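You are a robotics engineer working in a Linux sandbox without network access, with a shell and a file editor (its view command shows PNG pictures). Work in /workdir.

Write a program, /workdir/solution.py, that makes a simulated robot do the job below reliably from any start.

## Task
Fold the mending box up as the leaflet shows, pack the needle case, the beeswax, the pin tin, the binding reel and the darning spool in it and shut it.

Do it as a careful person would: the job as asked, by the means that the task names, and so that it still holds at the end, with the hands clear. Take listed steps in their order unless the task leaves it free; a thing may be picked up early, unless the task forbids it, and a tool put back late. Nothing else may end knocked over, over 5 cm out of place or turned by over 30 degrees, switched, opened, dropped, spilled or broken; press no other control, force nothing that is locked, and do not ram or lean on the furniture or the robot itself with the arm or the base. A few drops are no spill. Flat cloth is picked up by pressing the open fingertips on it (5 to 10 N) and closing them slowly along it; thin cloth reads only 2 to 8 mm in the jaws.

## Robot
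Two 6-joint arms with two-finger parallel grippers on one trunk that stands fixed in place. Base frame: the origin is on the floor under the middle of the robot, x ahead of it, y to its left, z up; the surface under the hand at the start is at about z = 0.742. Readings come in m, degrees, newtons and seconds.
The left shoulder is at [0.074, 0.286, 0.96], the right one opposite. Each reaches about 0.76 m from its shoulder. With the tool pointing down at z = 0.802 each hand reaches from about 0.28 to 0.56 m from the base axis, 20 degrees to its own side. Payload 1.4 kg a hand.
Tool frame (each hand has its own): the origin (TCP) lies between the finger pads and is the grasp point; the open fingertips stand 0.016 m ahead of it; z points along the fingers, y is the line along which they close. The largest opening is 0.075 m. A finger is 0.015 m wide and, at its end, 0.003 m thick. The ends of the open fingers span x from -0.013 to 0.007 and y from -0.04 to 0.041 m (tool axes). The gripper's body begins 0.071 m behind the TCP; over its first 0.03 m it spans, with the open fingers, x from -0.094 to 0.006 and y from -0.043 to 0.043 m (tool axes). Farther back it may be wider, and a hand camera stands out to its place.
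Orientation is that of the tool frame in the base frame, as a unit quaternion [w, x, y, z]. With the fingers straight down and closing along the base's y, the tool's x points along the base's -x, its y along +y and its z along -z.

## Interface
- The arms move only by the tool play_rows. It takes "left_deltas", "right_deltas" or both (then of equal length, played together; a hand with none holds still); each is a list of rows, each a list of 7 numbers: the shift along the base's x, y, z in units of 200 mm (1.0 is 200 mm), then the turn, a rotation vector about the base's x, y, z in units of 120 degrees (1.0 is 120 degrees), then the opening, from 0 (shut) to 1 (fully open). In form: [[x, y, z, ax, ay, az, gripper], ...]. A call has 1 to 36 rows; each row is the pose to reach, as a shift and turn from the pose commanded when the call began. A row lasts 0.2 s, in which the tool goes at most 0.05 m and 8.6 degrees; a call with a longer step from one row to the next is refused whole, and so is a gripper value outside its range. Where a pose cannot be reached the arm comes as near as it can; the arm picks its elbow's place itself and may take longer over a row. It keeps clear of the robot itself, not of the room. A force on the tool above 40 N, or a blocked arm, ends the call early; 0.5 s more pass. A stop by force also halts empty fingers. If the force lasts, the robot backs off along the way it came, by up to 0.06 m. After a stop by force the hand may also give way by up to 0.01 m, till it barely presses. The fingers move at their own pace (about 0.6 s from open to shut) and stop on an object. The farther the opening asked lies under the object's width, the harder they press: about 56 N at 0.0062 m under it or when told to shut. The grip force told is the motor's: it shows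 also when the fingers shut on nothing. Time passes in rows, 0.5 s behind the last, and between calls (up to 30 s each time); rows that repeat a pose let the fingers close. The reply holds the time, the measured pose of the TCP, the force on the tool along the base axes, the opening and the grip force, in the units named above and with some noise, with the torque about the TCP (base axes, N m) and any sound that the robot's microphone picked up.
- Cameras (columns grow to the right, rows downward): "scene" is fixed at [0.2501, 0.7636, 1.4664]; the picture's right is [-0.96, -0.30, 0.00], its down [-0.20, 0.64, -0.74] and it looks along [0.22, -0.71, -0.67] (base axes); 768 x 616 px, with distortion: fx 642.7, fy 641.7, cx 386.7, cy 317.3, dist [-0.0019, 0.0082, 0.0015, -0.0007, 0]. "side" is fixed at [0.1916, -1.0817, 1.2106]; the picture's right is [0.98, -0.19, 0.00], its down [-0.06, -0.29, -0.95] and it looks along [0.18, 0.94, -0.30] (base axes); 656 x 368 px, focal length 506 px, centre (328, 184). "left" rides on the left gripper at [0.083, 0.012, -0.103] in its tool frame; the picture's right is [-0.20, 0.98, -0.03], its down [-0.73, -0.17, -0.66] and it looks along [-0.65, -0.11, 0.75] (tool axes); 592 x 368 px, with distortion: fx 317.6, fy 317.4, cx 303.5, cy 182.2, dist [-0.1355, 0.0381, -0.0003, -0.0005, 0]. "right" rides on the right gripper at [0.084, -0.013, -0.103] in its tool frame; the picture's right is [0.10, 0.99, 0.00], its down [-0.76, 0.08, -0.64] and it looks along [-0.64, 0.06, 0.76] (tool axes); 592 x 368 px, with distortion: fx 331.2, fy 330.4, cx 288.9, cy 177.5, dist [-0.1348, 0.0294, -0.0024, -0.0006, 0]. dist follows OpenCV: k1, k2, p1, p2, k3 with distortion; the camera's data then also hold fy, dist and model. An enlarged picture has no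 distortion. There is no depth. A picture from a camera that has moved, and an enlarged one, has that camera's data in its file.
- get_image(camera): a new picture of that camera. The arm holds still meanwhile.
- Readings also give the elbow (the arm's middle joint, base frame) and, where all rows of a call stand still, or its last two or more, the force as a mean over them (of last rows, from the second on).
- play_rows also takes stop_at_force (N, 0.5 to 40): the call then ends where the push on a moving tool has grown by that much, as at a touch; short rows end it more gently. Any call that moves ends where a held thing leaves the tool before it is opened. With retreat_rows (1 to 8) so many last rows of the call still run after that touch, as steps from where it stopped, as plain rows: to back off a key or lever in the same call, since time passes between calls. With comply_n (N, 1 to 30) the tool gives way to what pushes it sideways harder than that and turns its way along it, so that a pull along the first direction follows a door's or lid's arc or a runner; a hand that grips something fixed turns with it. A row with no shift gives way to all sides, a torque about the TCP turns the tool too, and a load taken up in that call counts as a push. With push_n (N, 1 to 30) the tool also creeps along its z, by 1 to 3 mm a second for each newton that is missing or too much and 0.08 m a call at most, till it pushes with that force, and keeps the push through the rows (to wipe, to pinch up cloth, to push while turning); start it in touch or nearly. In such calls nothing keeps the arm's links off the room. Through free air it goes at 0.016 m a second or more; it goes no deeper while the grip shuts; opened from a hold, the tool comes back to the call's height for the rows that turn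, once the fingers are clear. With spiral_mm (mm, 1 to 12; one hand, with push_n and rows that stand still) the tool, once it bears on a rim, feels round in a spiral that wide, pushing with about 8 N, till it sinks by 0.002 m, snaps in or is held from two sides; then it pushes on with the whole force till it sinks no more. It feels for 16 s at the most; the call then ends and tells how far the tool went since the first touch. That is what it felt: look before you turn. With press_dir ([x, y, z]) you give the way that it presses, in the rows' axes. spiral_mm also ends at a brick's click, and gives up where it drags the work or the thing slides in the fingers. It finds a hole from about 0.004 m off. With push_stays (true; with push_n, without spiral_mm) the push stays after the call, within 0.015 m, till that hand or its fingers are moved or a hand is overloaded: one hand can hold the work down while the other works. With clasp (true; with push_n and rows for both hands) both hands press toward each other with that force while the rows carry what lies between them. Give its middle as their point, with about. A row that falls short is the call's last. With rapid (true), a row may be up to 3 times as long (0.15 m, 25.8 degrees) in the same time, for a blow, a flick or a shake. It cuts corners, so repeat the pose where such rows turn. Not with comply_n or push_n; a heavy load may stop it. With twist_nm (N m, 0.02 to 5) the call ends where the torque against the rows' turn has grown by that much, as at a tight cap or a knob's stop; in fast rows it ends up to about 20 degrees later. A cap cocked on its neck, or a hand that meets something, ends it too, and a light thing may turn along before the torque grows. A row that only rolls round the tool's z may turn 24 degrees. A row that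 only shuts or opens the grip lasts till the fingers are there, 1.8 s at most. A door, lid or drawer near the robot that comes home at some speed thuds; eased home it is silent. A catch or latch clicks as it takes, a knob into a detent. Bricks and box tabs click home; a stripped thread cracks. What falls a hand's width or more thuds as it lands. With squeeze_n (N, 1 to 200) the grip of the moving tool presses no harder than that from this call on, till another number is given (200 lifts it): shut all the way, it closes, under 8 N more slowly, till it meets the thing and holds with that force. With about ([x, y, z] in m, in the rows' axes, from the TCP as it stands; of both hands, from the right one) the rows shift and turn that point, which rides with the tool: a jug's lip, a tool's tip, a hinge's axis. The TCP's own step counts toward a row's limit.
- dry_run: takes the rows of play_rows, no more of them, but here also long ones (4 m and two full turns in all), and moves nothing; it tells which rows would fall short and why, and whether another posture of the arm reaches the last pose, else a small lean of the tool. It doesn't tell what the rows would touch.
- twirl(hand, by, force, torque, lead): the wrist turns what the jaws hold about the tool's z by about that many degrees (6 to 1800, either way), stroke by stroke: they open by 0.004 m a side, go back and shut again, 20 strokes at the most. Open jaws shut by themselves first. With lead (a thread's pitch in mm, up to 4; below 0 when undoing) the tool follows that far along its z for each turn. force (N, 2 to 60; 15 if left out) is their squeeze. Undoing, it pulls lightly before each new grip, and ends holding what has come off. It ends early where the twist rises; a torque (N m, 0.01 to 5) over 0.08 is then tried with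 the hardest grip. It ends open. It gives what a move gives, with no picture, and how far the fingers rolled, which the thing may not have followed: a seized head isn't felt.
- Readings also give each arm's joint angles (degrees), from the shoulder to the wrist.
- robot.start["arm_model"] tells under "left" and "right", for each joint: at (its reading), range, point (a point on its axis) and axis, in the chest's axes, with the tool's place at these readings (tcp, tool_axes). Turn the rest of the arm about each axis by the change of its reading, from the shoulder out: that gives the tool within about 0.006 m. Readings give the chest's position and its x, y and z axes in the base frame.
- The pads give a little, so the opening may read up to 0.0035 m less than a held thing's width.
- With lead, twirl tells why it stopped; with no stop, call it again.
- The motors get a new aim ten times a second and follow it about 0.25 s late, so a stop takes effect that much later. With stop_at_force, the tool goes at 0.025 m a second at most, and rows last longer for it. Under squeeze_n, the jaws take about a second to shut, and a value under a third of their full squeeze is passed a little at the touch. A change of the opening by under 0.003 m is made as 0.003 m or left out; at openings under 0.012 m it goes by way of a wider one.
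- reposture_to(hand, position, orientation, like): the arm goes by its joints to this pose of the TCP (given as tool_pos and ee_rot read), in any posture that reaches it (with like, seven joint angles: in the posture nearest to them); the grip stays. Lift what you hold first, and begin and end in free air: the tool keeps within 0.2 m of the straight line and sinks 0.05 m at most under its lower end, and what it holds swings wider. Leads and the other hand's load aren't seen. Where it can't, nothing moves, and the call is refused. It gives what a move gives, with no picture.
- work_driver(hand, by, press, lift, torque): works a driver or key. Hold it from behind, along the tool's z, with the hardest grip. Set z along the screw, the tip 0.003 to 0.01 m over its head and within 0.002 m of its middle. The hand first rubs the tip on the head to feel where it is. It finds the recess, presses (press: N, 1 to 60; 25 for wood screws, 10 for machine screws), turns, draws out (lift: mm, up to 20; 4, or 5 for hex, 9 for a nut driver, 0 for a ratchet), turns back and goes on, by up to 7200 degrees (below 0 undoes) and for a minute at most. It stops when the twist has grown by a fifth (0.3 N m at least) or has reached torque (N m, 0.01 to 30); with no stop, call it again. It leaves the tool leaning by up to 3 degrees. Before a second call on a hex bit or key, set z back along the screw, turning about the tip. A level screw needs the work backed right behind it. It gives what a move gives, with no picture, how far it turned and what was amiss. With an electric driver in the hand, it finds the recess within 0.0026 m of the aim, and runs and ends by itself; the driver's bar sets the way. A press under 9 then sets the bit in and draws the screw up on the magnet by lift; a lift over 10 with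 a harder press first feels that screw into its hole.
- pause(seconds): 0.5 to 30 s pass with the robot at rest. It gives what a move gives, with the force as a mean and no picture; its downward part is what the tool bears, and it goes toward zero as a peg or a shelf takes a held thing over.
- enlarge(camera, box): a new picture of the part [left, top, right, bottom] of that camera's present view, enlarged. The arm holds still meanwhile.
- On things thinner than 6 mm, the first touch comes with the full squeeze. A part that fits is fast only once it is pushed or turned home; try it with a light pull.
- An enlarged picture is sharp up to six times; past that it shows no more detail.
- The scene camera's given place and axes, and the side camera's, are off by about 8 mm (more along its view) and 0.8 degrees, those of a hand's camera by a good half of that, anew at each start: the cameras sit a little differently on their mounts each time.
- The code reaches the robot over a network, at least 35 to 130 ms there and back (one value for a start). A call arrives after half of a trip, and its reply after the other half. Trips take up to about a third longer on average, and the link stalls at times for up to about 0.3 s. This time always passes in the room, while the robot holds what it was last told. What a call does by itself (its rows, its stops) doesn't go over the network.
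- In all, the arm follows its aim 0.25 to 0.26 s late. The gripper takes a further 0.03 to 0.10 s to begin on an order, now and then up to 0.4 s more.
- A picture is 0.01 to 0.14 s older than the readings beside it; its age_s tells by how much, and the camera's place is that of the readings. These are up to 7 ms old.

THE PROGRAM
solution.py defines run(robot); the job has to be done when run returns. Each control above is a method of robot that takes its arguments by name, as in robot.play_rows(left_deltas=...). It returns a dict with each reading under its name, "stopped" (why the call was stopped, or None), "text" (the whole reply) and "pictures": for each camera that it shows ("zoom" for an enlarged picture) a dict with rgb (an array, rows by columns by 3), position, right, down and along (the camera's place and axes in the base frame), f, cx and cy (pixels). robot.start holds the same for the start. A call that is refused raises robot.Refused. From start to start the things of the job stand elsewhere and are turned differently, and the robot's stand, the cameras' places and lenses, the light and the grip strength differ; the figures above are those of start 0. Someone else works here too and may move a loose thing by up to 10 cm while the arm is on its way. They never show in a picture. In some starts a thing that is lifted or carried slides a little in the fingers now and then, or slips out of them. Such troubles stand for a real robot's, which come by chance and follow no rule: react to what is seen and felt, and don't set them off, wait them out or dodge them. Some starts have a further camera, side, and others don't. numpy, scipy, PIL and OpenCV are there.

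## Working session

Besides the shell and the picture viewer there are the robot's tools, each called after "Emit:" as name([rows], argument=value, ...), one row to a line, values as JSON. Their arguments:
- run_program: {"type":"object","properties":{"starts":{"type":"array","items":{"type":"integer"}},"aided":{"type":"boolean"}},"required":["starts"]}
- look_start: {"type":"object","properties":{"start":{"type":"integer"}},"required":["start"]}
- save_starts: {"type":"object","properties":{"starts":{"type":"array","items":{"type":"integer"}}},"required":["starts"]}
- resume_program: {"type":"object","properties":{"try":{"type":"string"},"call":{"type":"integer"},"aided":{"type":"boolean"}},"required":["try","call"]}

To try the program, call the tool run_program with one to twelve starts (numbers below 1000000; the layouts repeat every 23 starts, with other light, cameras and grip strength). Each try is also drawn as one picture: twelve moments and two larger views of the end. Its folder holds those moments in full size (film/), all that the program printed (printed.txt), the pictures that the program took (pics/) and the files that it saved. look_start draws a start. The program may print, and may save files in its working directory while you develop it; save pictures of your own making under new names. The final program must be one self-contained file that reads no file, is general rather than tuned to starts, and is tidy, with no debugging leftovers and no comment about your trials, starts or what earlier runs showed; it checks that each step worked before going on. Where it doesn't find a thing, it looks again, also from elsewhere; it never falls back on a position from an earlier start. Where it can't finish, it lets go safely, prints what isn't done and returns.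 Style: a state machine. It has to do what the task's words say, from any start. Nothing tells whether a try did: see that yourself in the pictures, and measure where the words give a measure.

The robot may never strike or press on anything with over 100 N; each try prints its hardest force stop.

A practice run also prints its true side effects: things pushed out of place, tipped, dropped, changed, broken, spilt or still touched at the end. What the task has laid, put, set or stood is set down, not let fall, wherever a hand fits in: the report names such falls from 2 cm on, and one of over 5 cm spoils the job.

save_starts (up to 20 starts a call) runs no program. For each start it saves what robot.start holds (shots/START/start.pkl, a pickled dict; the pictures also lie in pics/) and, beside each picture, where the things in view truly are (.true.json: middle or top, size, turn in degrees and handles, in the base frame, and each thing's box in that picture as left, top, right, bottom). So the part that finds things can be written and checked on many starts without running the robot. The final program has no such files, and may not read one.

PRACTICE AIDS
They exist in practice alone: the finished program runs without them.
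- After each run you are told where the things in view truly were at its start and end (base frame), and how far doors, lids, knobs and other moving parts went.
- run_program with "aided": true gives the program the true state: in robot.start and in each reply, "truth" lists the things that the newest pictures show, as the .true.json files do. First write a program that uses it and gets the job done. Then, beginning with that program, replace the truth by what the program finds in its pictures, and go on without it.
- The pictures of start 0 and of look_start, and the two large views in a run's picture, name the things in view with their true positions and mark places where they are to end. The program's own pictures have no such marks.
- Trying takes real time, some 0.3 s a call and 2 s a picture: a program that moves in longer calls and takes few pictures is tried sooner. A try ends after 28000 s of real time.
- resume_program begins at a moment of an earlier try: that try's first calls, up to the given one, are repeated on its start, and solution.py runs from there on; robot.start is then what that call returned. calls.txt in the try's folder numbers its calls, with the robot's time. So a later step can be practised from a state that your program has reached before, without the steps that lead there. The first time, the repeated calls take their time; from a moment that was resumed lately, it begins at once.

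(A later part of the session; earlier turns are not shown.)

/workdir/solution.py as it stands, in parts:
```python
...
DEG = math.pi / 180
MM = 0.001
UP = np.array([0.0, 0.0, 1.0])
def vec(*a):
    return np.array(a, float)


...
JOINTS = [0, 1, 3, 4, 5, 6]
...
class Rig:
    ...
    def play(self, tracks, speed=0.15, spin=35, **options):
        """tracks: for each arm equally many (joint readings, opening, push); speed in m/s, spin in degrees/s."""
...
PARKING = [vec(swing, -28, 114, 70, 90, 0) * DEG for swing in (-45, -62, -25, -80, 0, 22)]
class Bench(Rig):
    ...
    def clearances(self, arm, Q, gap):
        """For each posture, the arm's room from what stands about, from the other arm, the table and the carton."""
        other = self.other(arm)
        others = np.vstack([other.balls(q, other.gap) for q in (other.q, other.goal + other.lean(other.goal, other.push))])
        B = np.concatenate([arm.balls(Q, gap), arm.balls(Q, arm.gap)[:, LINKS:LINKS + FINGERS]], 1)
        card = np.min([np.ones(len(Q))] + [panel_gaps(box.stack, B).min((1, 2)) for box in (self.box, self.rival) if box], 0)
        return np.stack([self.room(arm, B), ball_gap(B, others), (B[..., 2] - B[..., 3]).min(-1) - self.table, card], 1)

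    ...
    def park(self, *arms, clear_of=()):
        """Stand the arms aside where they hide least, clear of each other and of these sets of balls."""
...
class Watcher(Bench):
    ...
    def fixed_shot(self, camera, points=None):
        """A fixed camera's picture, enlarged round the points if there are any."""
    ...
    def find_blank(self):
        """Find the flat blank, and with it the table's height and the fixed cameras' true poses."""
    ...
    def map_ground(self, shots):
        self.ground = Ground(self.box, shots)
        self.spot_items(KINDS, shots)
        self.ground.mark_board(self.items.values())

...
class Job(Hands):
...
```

```bash
cd /workdir && cat src/job.py && grep -n "def let_go" -A60 src/hands.py
```

```text
# ---------------------------------------------------------------------------------------------
# The job, as a state machine. After every action the next state is read from what was seen.
# ---------------------------------------------------------------------------------------------

POSTURES = [dict(tilt=tilt, bearing=bearing, roll=roll, follow=follow) for tilt, step in ((0, 360), (20, 60), (40, 45))
            for bearing in range(0, 360, step) for roll in range(0, 360, 45) for follow in (0, 0.7)]
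State = namedtuple('State', 'task due action tries')


class Job(Hands):
    def __init__(self, robot):
        super().__init__(robot)
        self.ready, self.upset = False, False
        self.squared, self.packed, self.bends, self.tries = set(), set(), {}, Counter()

    def states(self):
        """The states in the leaflet's order: the task, whether it is still due, its action, and how often that may run."""
        def open_tray(due):
            return lambda: not self.box.locked and due()

        return [State('clear the hands', lambda: self.upset, self.recover, 30),
                State('find the box', lambda: not self.ready, self.prepare, 3),
                State('raise the side walls', open_tray(self.low_sides), self.raise_side, 16),
                State('fold in the ears', self.open_ears, self.fold_ear, 14),
                State('raise the front wall', open_tray(lambda: self.under(14, ['front'])), lambda: self.rock('front', [65], 0), 5),
                State('square the side walls', open_tray(lambda: set(SIDES) - self.squared), self.square_side, 14),
                State('lock the front wall', lambda: not self.box.locked, self.roll_front, 6),
                State('press the tabs home', lambda: self.clicks < 2 and self.tries['press the tabs home'] < 4, self.seat_tabs, 4),
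                State('raise the back wall', lambda: self.under(22, ['back']), self.raise_back, 5),
                State('fold the wings and the flap', self.open_edges, self.fold_edge, 18),
                State('pack the items', lambda: len(self.packed) < len(KINDS), self.pack, 20),
                State('spread the side walls', lambda: self.tries['spread the side walls'] < 4 and self.tight_sides(), self.spread_side, 4),
                State('shut the lid', lambda: not self.box.shut, self.shut, 6)]

    def run(self):
        """Go from state to state till nothing is due, or a state has had its tries or runs into the same trouble again and again."""
        troubles = Counter()
        while state := next((state for state in self.states() if state.due()), None):
            if self.tries[state.task] == state.tries or max(troubles.values(), default=0) > 6:
                break
            if self.ready and not self.tries[state.task]: save(self, state.task.split()[0] + '_' + state.task.split()[2])  #D
            self.tries[state.task] += 1
            try:
                state.action()
                self.setbacks *= state.action == self.recover
            except Exception as trouble:
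                log('STUCK', state.task, trouble if isinstance(trouble, Stuck) else __import__('traceback').format_exc()); save(self, 'stuck%d' % SPY.n)  #D
                troubles[state.task, str(trouble)] += 1
                self.upset, self.setbacks = True, self.setbacks + 1
        with suppress(Stuck, self.robot.Refused):
            self.let_go()
        final(self)  #D
        if state:
            print('Not done: %s.' % ', '.join(state.task for state in self.states()[1:] if state.due()))
            print(*('Trouble in trying to %s: %s.' % pair for pair in troubles), sep='\n')
        else:
            print('The box is folded, packed and shut.')

    def under(self, angle, creases):
        return [name for name in creases if self.box[name] < angle]

    def low_sides(self):
        """The side walls that are yet to be raised; one that has just sprung back a little too far gets one more go."""
        return [side for side in SIDES if len(self.under(50, ears_of(side))) == 2
                and self.box[side] < (83 if side in self.worked and self.tries[side] < 3 else 70)]

    def open_ears(self):
        """The ears that are neither folded in nor held by the wall behind them."""
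        return [ear for ear in self.under(80, EARS)
                if self.under(40, ['front' if ear.startswith('ear') else 'back']) and ear in self.box.loose]

    def open_edges(self):
        """The wings and the flap, if not yet bent far enough; after many goes a little less has to do.

        While it is tucked in, the flap must give way sooner than the lid; yet it has to keep the spring that holds the lid shut.
        """
        less = 10 * (self.tries['fold the wings and the flap'] > 10)
        return self.under(82 - less, WINGS) + self.under(55 - less, ['flap'])

    def tight_sides(self):
        """The side walls that lean in so far that a wing might land on them."""
        return [side for side, wing in zip(SIDES, WINGS)
                if self.box[side] > np.interp(self.box[wing], (84, 90), (89.6, 91)) and not self.box.shut]

    def overbend(self, ear, usual=153):
        """How far to bend an ear: farther than last time, if it then sprang back a little too far."""
        short, most = 89 - self.box[ear], usual + max(20 - 7 * self.setbacks, 0)
        return np.clip(self.bends.get(ear, 0) + min(short, 10), usual, most) if short < 22 else usual

    def bend(self, steps):
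        before, plan = self.box, self.work(steps)
        crease = plan.step.worked[0]
        self.bends[crease] = plan.option.get('angle', 0)
        self.tries[crease] += 1
        if self.box[crease] < min(before[crease] + 5, 60):
            raise Stuck('the crease %s has not bent' % crease)

    def recover(self):
        self.let_go()
        if self.ready:
            self.survey(*self.worked)
        self.upset = False

    def prepare(self):
        self.find_blank()
        self.map_ground([self.fixed_shot(min(self.fixed))])
        shots = [shot for arm in self.arms for shot in self.calibrate(arm)]
        for y in (0.35, 0.1, -0.1):
            shots += self.view_from(vec(0.42, y, self.table), 0.42)
        self.park(*self.arms)
        self.refind_blank()
        self.map_ground(shots + [self.fixed_shot(min(self.fixed))])
        self.seek_items(KINDS)
        self.ground.mark_board(self.items.values())
        show_ground(self, shots)  #D
        self.ready = True

    def raise_side(self):
        """A flat side wall gives no hold; so one of its ears is lifted first, and the wall swung up by that in two goes."""
        steps = []
        for side in self.low_sides():
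            ears = ears_of(side)
            if self.box[side] < 25 and len(self.under(18, ears)) == 2:
                near = [(x, y) for x, y in FLOOR if x * hand_of(side) >= 0 or self.setbacks > 2]  # The blank pivots on a far pin.
                steps += [Step(ear_lift, choices(ear=[ear], flip=FLIPS, misses=[self.tries[ear]]), [ear], pin=(20, near)) for ear in ears]
            else:
                ear = max(ears, key=self.box.angles.get)
                angle, backward, dwell = (85, 0, 0) if self.box[side] < 25 else (152, 12, 10)
                options = choices(ear=[ear], twist=(0, 12, 24, 36), skew=range(-50, 71, 15), flip=FLIPS, angle=[angle], backward=[backward])
                steps.append(Step(side_fold, options, [side, ear], dwell))
        self.bend(steps)

    def fold_ear(self):
        self.bend([Step(ear_fold, [dict(posture, ear=ear, angle=self.overbend(ear)) for posture in POSTURES],
                        [ear], 8, (12, FLOOR))
                   for ear in self.open_ears()])
        self.squared.clear()

    def rock(self, crease, angles, dwell):
        options = choices(crease=[crease], side=SIDES, along=(40, 28), skew=(0, 10, 20, 30, 38, 42, 46), flip=FLIPS, angle=angles)
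        self.bend([Step(rocking, options, [crease], dwell)])

    def raise_back(self):
        self.rock('back', (90, 84, 78), 10)

    def square_side(self):
        steps = [carry_step([side], [], [95], worked=[side], dwell=5) for side in SIDES if side not in self.squared]
        self.squared.update(self.work(steps).step.worked)

    def roll_front(self):
        """The narrow top cannot be told from the inner wall by sight, but it is always the first to bend."""
        curl = self.box['top'] + self.box['inner']
        top = min(0.9 * curl, 56)
        self.box = self.box.bent(top=top, inner=curl - top)
        self.squared, self.clicks = set(), 0
        options = choices(x=(-30, 0, 30), skew=(-40, -20, 0, 20, 40), flip=FLIPS, tilt=(20, 30, 40))
        try:
            self.work([Step(rolling, options, ['front', 'inner'], pin=(25, list(itertools.product((-50, -25, 0, 25, 50), (10, 35)))))])
        except Cramped:
            self.raise_back()  # With its lid off the table the carton needs less room.
        except Stuck:
            self.box = self.box.bent(top=min(self.box['top'], 45))
            raise

    def seat_tabs(self):
        x, force = [(0, 22), (50, 26), (-50, 26), (0, 30)][self.tries['press the tabs home'] - 1]
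        self.work([Step(seating, choices(x=[x], force=[force], skew=(-20, 0, 20), roll=range(0, 360, 30)), ['front'])])

    def fold_edge(self):
        """Wings take two goes, as the wrist cannot turn far enough for one. If a wall has pushed one out again, the first may do."""
        def step(panel, angle, dwell):
            sinks = [22 * (panel == 'flap')] if self.packed else (0, 20, 40) if panel == 'flap' else (0, 25)
            return Step(edge_fold, choices(panel=[panel], along=(-40, 40), skew=range(-60, 61, 15), flip=FLIPS, twist=(0, 18, 35),
                                           sink=sinks, angle=[angle]), [panel] + ['back'] * (panel == 'flap'), dwell)

        steps = []
        for panel in self.open_edges():
            if panel == 'flap':
                steps.append(step(panel, 108, 15))
            elif self.box[panel] < 30 or self.packed and self.bends.get(panel) == 150:
                steps.append(step(panel, 100, 0))
            else:
                steps.append(step(panel, 150, 10 if self.tries[panel] < 2 else 25))
        self.bend(steps)

    def pack(self):
        """Pack the item that is hardest to reach; after the last one, see that all lie where the lid can shut over them."""
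        self.worked, left = (), [name for name in KINDS if name not in self.packed]
        found = set(left) - set(self.seek_items(left)) or set(left) & set(self.items)  # The lid may hide one that was seen before.
        if not found:
            raise Stuck('the %s is nowhere to be seen' % left[0])
        found = sorted(found, key=lambda name: -min(np.linalg.norm(self.items[name].T[:3, 3] - arm.base) for arm in self.arms))
        name = found[self.setbacks // 3 % len(found)]  # Where one item keeps giving trouble, a neighbour may be in the way.
        try:
            self.transfer(name, SLOTS + SPARE_SLOTS * (self.tries[name] > 1))
        except Cramped:
            self.tries[name] += 1
            if not stowed(self.box, self.items[name]):
                raise
        self.packed.add(name)
        if len(self.packed) == len(KINDS):
            unseen = self.spot_items(KINDS, self.view_from(self.box.at(0, 0), 0.26))
            if unseen:
                self.seek_items(unseen)
            self.packed = {name for name, item in self.items.items() if stowed(self.box, item)}
            self.survey()

    def spread_side(self):
        self.work([carry_step(self.tight_sides(), [])])

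    def shut(self):
        def team_at(*terms):
            if self.box not in stocks:
                stocks[self.box] = [Repertoire(self.box, step) for step in steps]
            return self.duet(stocks[self.box][0], stocks[self.box][1:], *terms)

        stocks, skews = {}, range(-45, 46, 15)
        steps = [Step(lid_push, choices(x=(-30, 0, 30), tilt=(30, 40, 52), bearing=range(120, 241, 20), roll=(-30, 0, 30, 150, 180, 210))),
                 Step(steadying, choices(depth=(8, 10, 13), skew=skews, flip=FLIPS)),
                 Step(tucking, choices(x=(-25, 0, 25), skew=skews, flip=FLIPS, spring=[0 if self.box.limp else 1.3]))]
        push, hold, tuck = self.arrange(team_at)
        self.worked = ('back', 'lid', 'flap')
        self.lower_lid(push, hold)
        self.tuck_flap(push, tuck)
        self.survey(*self.worked)


def run(robot):
    robot = spy(robot)  #D
    Job(robot).run()
186:    def let_go(self):
187-        """Put back whatever is held, and take both hands away from the work; one that pins the carton goes last."""
188-        if self.source and self.source[0].width > 0.012:
189-            arm, (over, *down) = self.source
190-            self.travel(arm, over)
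191-            self.play({arm: [(q, arm.gap, np.zeros(3)) for q in down]}, 0.04)
192-        self.source = None
193-        for arm in sorted(self.arms, key=lambda arm: (arm.width < MM, -arm.push[2])):
194-            if self.clearances(arm, arm.q[None], arm.width).min() < 0.03:
195-                play = 0.04 if 'inner' in self.worked else 0.016  # A wall that is half rolled follows the opening fingers.
196-                gap = min(arm.width + play, OPEN) if arm.width > MM else 0.0
197-                with suppress(Stuck):
198-                    self.play({arm: [(arm.q, gap, np.zeros(3))]}, 0.05)
199-                ways = [np.clip(arm.reach(shifted(backed(arm.T, back), (ahead, 0, up))), arm.low, arm.high)
200-                        for back, ahead, up in ((0.055, 0, 0), (0.035, 0, 0.025), (0, 0, 0.055), (0, 0.03, 0.055))]
201-                room = [np.minimum(self.clearances(arm, np.linspace(arm.q, q, 8), gap), 0.01).sum() for q in ways]
202-                self.play({arm: [(ways[np.argmax(room)], gap, np.zeros(3))]}, 0.07, squeeze_n=200)
203-            self.park(arm)
204-
205-    def transfer(self, name, slots, looks=3):
206-        """Take an item from wherever it is and set it down in the carton. Where the hand finds it elsewhere, it plans again."""
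207-        def pairs(box):
208-            grips = [range(0, 360, 15)] if item.round else [(0, 180), (90, 270)]
209-            for tilt, yaws in itertools.product((0, 15, -15, 30, -30, 42, -42), grips):
210-                pick = Repertoire(box, Step(picking, choices(item=[item], yaw=yaws, tilt=[tilt], play=(18, 10), others=[others()])))
211-                picks = list(filter(None, (self.plan(pick, arms=[arm]) for arm in self.arms)))
212-                options = choices(item=[item], yaw=yaws[:1], tilt=[tilt], slot=slots, turn=range(0, 360, 30), others=[others()])
213-                yield from itertools.product(picks, [Repertoire(self.box, Step(stowing, options))] if picks else [])
214-
215-        def team_at(M, least, enough):
216-            """For a new place the picks are planned as if the carton were gone, and it has to keep clear of them."""
217-            stays = np.allclose(M, np.eye(4))
218-            if (self.box, stays) not in stocks:
219-                stocks[self.box, stays] = list(pairs(self.box if stays else self.box.placed(shifted(self.box.T, (9, 0, 0)))))
220-            return best_team([pick, self.plan(stock, M, least, enough, [pick.arm])] for pick, stock in stocks[self.box, stays]
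221-                             if pick.merit > least and (stays or panel_gaps(M @ self.box.stack, pick.swept).min() > 0.025))
222-
223-        def others():
224-            return [other for other in self.items.values() if other.name != name]
225-
226-        item, stocks = self.items[name], {}
227-        self.mind(but=name)
228-        pick, stow = self.arrange(team_at)
229-        arm, way = pick.arm, self.way(pick)
230-        log('== pack', name, arm.side, *['%s=%s' % kv for p in (pick, stow) for kv in p.option.items() if kv[0] not in ('item', 'others')], pick.merit, stow.merit)  #D
231-        self.park(self.other(arm), clear_of=[pick.swept, stow.swept])
232-        self.travel(arm, arm.reach(way[0].T), way[0].gap)
233-        shot = self.hand_shot(arm)
234-        unseen = self.spot_items([name], [shot]) and self.spot_items([name], self.views_of(item.T[None, :3, 3], 0.11))
235-        self.mind(but=name)
236-        seen = self.items[name]
237-        turn = wrap(2 * (heading(seen.T) - heading(item.T))) / 2
238-        elsewhere = apart(seen.T, item.T)[0] > 0.012 or abs(turn) > 15 * DEG and not item.round
239-        seen = seen.placed(pose(rot(UP * turn * (not item.round)) @ item.T[:3, :3], (*seen.T[:2, 3], item.T[2, 3])))
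240-        way = picking(self.box, **{**pick.option, 'item': seen})[0]
241-        descent = arm.reach(np.array([s.T for s in way[:3]]))
242-        elsewhere |= arm.spare(descent).min() < DEG  # For a stretched arm a few millimetres are too much.
243-        if elsewhere and looks > 1:
244-            log('  replan', arm.spare(descent) / DEG)  #D
245-            return self.transfer(name, slots, looks - 1)
246-        if elsewhere or unseen and shot.covers(item.balls[:, :3], shot.T).mean() > 0.9:
```

```bash
cd /workdir && cat build.sh && cat src/debug.py | head -120 && cat src/e3.py && grep -rhoE "out of reach.{0,200}" runs/*/printed.txt | sed -E 's/[0-9.]+/N/g' | sort | uniq -c | sort -rn | head -20; ls shots | head -50
```

```text
#!/bin/bash
# dev build; extra modules (e.g. r) are appended
cd /workdir/src; cat $(for m in base carton vision track things arm bench watch ways plan hands job debug "$@"; do echo $m.py; done) > ../solution.py; python3 -m py_compile ../solution.py

import pickle, time as _time
np.set_printoptions(linewidth=200, suppress=True, precision=2)
class Spy:
    """dev wrapper: counts calls, keeps truth"""
    def __init__(s, robot):
        s.r = robot; s.start = robot.start; s.Refused = robot.Refused; s.n = 0; s.truth = {}; s.last = None; s.clock = 0
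    def __getattr__(s, name):
        def f(**kw):
            s.n += 1
            r = getattr(s.r, name)(**kw); s.last = r; s.clock = r.get('clock', s.clock)
            if name in ('play_rows', 'pause'): s.truth = {}
            elif 'truth' in r: s.truth.update({t['name'].replace('mending box ', ''): t for t in r['truth']})
            odd = [l for l in r['text'].splitlines() if not l.startswith(('left_', 'right_', 'clock', 'chest', 'taken', 'stops so far')) and 'joints allow' not in l and 'times; it' not in l]
            if odd: log('  REPLY', odd)
            return r
        return f
SPY = None
def log(*a):
    with open('log.txt', 'a') as f: print('[%d %.0fs]' % (SPY.n, SPY.clock) if SPY else '', *[round(float(x), 2) if isinstance(x, (float, np.floating)) else x for x in a], file=f)
def spy(robot):
    global SPY
    SPY = Spy(robot); return SPY
TRUE = {'left side': 'sideL', 'right side': 'sideR', 'left front ear': 'earL', 'right front ear': 'earR', 'left back ear': 'rearL', 'right back ear': 'rearR', 'front wall': 'front', 'wall top': 'top', 'inner wall': 'inner', 'back wall': 'back', 'lid': 'lid', 'left lid wing': 'wingL', 'right lid wing': 'wingR', 'lid flap': 'flap'}
def true_angles(): return {TRUE[k]: t['now'] for k, t in SPY.truth.items() if k in TRUE}
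def tell(*a):
    b = SPY.truth.get('mending box', {})
    log(*a, '| TRUE', b.get('centre'), b.get('yaw'), b.get('tilt'), ' '.join('%s=%g' % kv for kv in sorted(true_angles().items()) if kv[1]))
def plain(o):
    if isinstance(o, dict): return {k: plain(v) for k, v in o.items()}
    if isinstance(o, (list, tuple)): return (list if isinstance(o, list) else tuple)(plain(v) for v in o)
    if isinstance(o, Arm): return {'__arm': o.side}
    if type(o).__name__ in ('Carton', 'View', 'Shot', 'Item', 'Ground'): return {'__c': type(o).__name__, 'd': plain({k: v for k, v in o.__dict__.items() if k not in ('colour', 'pale', 'dark', 'grain')})}
    return o
def unplain(o, arms):
    if isinstance(o, dict):
        if '__arm' in o: return arms[o['__arm']]
        if '__c' in o:
            c = globals()[o['__c']]; x = c.__new__(c); x.__dict__.update(unplain(o['d'], arms))
            return Item(x.name, x.T, x.scale, getattr(x, 'tipped', 0)) if c is Item else x
        return {k: unplain(v, arms) for k, v in o.items()}
    if isinstance(o, (list, tuple)): return type(o)(unplain(v, arms) for v in o)
    return o
def save(b, name):
    d = plain({k: v for k, v in b.__dict__.items() if k != 'robot'})
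    pickle.dump((d, {a.side: a.__dict__ for a in b.arms}, SPY.n), open('ck_%s.pkl' % name, 'wb')); log('SAVED', name)
def load(path, cls, robot=None):
    d, ad, n = pickle.load(open(path, 'rb')); arms = {}
    for k, v in ad.items(): arms[k] = Arm.__new__(Arm); arms[k].__dict__.update({'push': np.zeros(3), **v})
    b = cls.__new__(cls); b.__dict__.update(unplain(d, arms))
    b.tries = Counter(b.tries); b.slack = False; b.rival = None
    if robot: b.robot = spy(robot); SPY.n = n
    return b
def local(b, P): return apply(inv(b.box.T), P) / MM

MEND = False
def true_pose(t): return pose(rot(UP * t['yaw'] * DEG), t['centre'])
def true_box(b):
    if 'mending box' not in SPY.truth or not hasattr(b, 'off'): return None
    T = b.off @ true_pose(SPY.truth['mending box']); T[2, 3] = b.box.T[2, 3]
    return Carton(T, {**b.box.angles, **true_angles()})
def jpeg(shots):
    out = plain(shots)
    for s in out: s['d']['rgb'] = cv2.imencode('.webp', s['d']['rgb'], [cv2.IMWRITE_WEBP_QUALITY, 101])[1]
    return out
def check_box(b, r, shots, guess, worked, unsure):
    t = true_box(b); e = ''
    if t: e = 'ERR %.1fmm %.1f ' % tuple(np.divide(apart(t.T, r.box.T), (MM, DEG))) + ' '.join('%s%+.0f' % (k, r.box[k] - v) for k, v in true_angles().items() if abs(r.box[k] - v) > 4) + ' tilt' * (SPY.truth['mending box'].get('tilt', 0) > 1)
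    log('  ' + (worked if isinstance(worked, str) else 'survey (%.3f %.3f %.0f) ' % (*r.box.T[:2, 3], heading(r.box.T) / DEG) + ' '.join('%s=%.0f' % (k, r.box[k]) for k in worked)), '%d %.2f' % share(r.found), *unsure, e)
    pickle.dump(dict(plain(dict(true=t, known=list(true_angles()), guess=guess, worked=worked, got=r.box)), shots=jpeg(shots)), open('look_%04d.pkl' % SPY.n, 'wb'))
def mend_box(b):
    t = true_box(b)
    if t and MEND and (apart(t.T, b.box.T)[0] > .006 or any(abs(b.box[k] - v) > 9 for k, v in true_angles().items() if k not in ('top', 'inner'))): log('MENDED'); b.box = t
def check_item(b, name, item, shots):
    t = SPY.truth.get(name)
    if hasattr(b, 'off'):
        e = (item.T[:3, 3] + UP * item.size[2] / 2 - apply(b.off, t['centre'])) / MM if t and item else np.zeros(3)
        if not item or np.abs(e).max() > 5 or item.tipped:
            log('  item', name, item and item.note, e); pickle.dump(dict(plain(dict(true=t, box=b.box, table=b.table)), shots=jpeg(shots)), open('item_%04d.pkl' % SPY.n, 'wb'))
    return item
def show_ground(b, shots):
    s = b.fixed_shot(min(b.fixed)); g = b.ground
    if 'mending box' in SPY.truth: b.off = b.box.T @ inv(true_pose(SPY.truth['mending box']))
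    im = sample(s.rgb, s.project(np.dstack([CELLS, 0 * CELLS[..., 0] + b.table]))) // 2
    im[g.edge < 0, 2] += 100; im[g.board < 0, 1] += 100; im[g.tall < 0, 0] += 120; cv2.imwrite('ground.png', im[::-1, ::-1, ::-1])
    pickle.dump(dict(plain(dict(box=b.box, items=b.items, truth=SPY.truth)), shots=jpeg(shots + [s])), open('ground.pkl', 'wb')); log('items', len(b.items))
def trace(b, arm, s):
    if not hasattr(b, 'off'): return
    b.robot.get_image(camera=min(b.fixed))
    log('    .', s.phase, 'err', (arm.tip - apply(arm.aim, TIP)) @ b.box.T[:3, :3] / MM, 'F %.1f w %.1f' % (np.linalg.norm(arm.push), arm.width / MM), *[('pin', np.round((o.tip - apply(o.aim, TIP)) @ b.box.T[:3, :3] / MM).tolist()) for o in [b.other(arm)] if s.phase == 'lock'],
        ' '.join('%s=%.0f/%.0f' % (k, v, s.box[k]) for k, v in sorted(true_angles().items()) if abs(v - b.box[k]) > 4 or abs(v - s.box[k]) > 4))
def final(b):
    b.robot.get_image(camera='scene'); tell('END')

def ready(robot):
    b = take_over('/workdir/runs/081_start328/ck_raise_side.pkl', robot)
    b.box = Carton(b.box.T, {**dict(sideL=88.5, sideR=89.5, earL=89.5, earR=89.5, rearL=90, rearR=90, front=89, top=83, inner=96, back=33.5, lid=0, wingL=86, wingR=87, flap=52), **true_angles()})
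    b.packed = set(KINDS); b.clicks = 2
    for name, slot in zip(KINDS, SLOTS): b.items[name] = b.items[name].placed(b.box.T @ pose(p=vec(*slot, 1.5) * MM))
    b.mind(); b.survey()
    return b
def crease_flap(b, angle, dwell):
    b.bend([Step(edge_fold, choices(panel=['flap'], along=(-40, 40), skew=range(-60, 61, 15), flip=FLIPS, twist=(0, 18, 35), sink=(0, 20), angle=[angle]), ['flap', 'back'], dwell)])
def look(b, what):
    for c in b.fixed: b.robot.get_image(camera=c)
    log(what, {k: v for k, v in true_angles().items() if k in ('back', 'lid', 'flap', 'wingL', 'wingR')})
def run(robot):
    b = ready(robot)
    try: b.shut()
    except Stuck as e: log('STUCK', e); b.upset = True; b.setbacks = 1
    look(b, 'first'); save(b, 'first')
    b.run()
    b.robot.pause(seconds=20); look(b, 'later')
     32 out of reach
      2 out of reach'))
0
1
10
11
12
13
14
15
16
17
18
19
2
20
21
22
23
25
28
29
3
30
32
358
39
4
43
44
45
46
48
5
52
53
6
7
8
9
```

Emit:
save_starts(starts=[387])

```text
shots/387: start.pkl, pics/000_scene.true.json, pics/000_right.true.json, pics/000_left.true.json, pics/000_side.true.json
```

```bash
cd /workdir && grep -rhE "out of reach" runs/*/log.txt | sed -E 's/^\[[^]]*\]//; s/[0-9.]+/N/g' | cut -c1-420 | sort | uniq -c | sort -rn | head -20; grep -lE "out of reach" runs/*/log.txt | tail -30; ls runs/097_start387/film; ls runs/097_start387/pics | tail -8; cat src/r.py | head -40
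```

```text
     32    REPLY ["right hand out of reach, approached as far as the arm can: row N (row N: the arm would meet the robot's body; short by N m and N degrees)"]
     30  STUCK clear the hands the move was cut short: out of reach
     11    REPLY ['right hand out of reach, approached as far as the arm can: row N (row N: the arm would meet the other arm; short by N m and N degrees)']
      8    REPLY ['left hand out of reach, approached as far as the arm can: row N (row N: the arm would meet the other arm; short by N m and N degrees)']
      3     raise Stuck('the move was cut short: %s' % (reply['stopped'] or 'out of reach'))
      2 <run_path>NStuck: the move was cut short: out of reach
      1  STUCK lock the front wall the move was cut short: out of reach
      1    REPLY ["left hand out of reach, approached as far as the arm can: row N (row N: the arm would meet the robot's body; short by N m and N degrees)"]
runs/009_start15/log.txt
runs/016_start15/log.txt
runs/028_start18/log.txt
runs/029_start18/log.txt
runs/040_start18/log.txt
runs/049_start95/log.txt
runs/056_start216/log.txt
runs/056_start223/log.txt
00_0s.png
01_21s.png
02_71s.png
03_108s.png
04_161s.png
05_244s.png
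06_412s.png
07_571s.png
08_726s.png
09_857s.png
10_1059s.png
11_1182s.png
624_zoom.json
624_zoom.png
625_left.json
625_left.png
635_zoom.json
635_zoom.png
636_zoom.json
636_zoom.png

def run(robot):
    load(CK, Job, robot).run()
```

View /workdir/runs/097_start387/film.png

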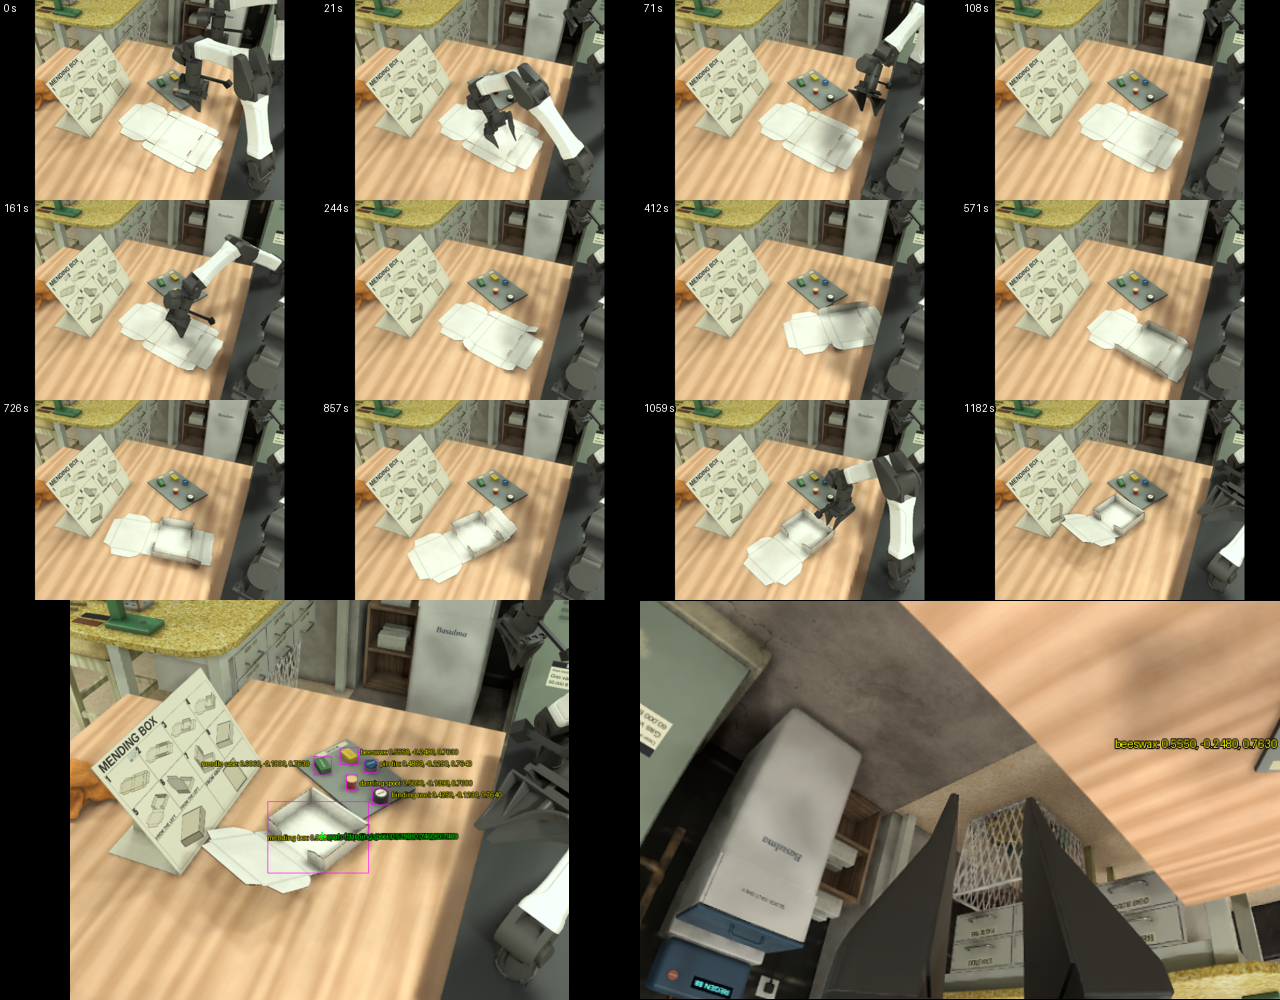

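```bash
cd /workdir && cat > src/e6.py <<'EOF'

def joints(b, arm):
    return np.array(SPY.last[arm.side + '_joint angles'])[JOINTS]
def report(b, arm, what):
    log(what, arm.side, 'mine', arm.q / DEG, 'read', joints(b, arm), 'tcp', arm.reading[:3, 3], 'room', b.clearances(arm, arm.q[None], arm.gap)[0] / MM)
def run(robot):
    robot = spy(robot); b = Job(robot)
    log('range', robot.start['arm_model']['left']['range'])
    b.find_blank(); b.map_ground([b.fixed_shot(min(b.fixed))]); b.park(*b.arms)
    rng = np.random.default_rng(int(abs(robot.start['left_tool_pos'][0]) * 1e4))
    t0 = _time.time()
    for i in range(60):
        if _time.time() - t0 > 150: break
        arm = b.arms[i % 2]
        while True:
            mid = (arm.goal + vec(20, 20, 90, 60, 90, 0) * DEG) / 2
            via = np.clip(mid + rng.uniform() * (PARKING[0] - mid) * (0, 1, 1, 0, 0, 0) + rng.normal(size=6) * rng.uniform(20, 60) * DEG, arm.low, arm.high)
            P = np.linspace(arm.goal, via, 40)
            c = b.clearances(arm, P, arm.gap).min(0)
            if c.min() > 0.025 and c[2] > 0.1: break
        try:
            b.play({arm: [(via, arm.gap, np.zeros(3))]}, 0.22, 40)
            if np.abs(joints(b, arm) - via / DEG).max() > 5: log('via', via / DEG); report(b, arm, 'OFF')
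            else: log('ok', arm.side, via / DEG)
        except Stuck as e:
            log('via', via / DEG); report(b, arm, 'SHORT')
        for k in range(4):
            try:
                b.park(arm); break
            except Stuck as e:
                report(b, arm, 'PARKFAIL %s' % e)
        else:
            log('GAVE UP'); return
EOF
./build.sh e6
```

```text
(no output)
```

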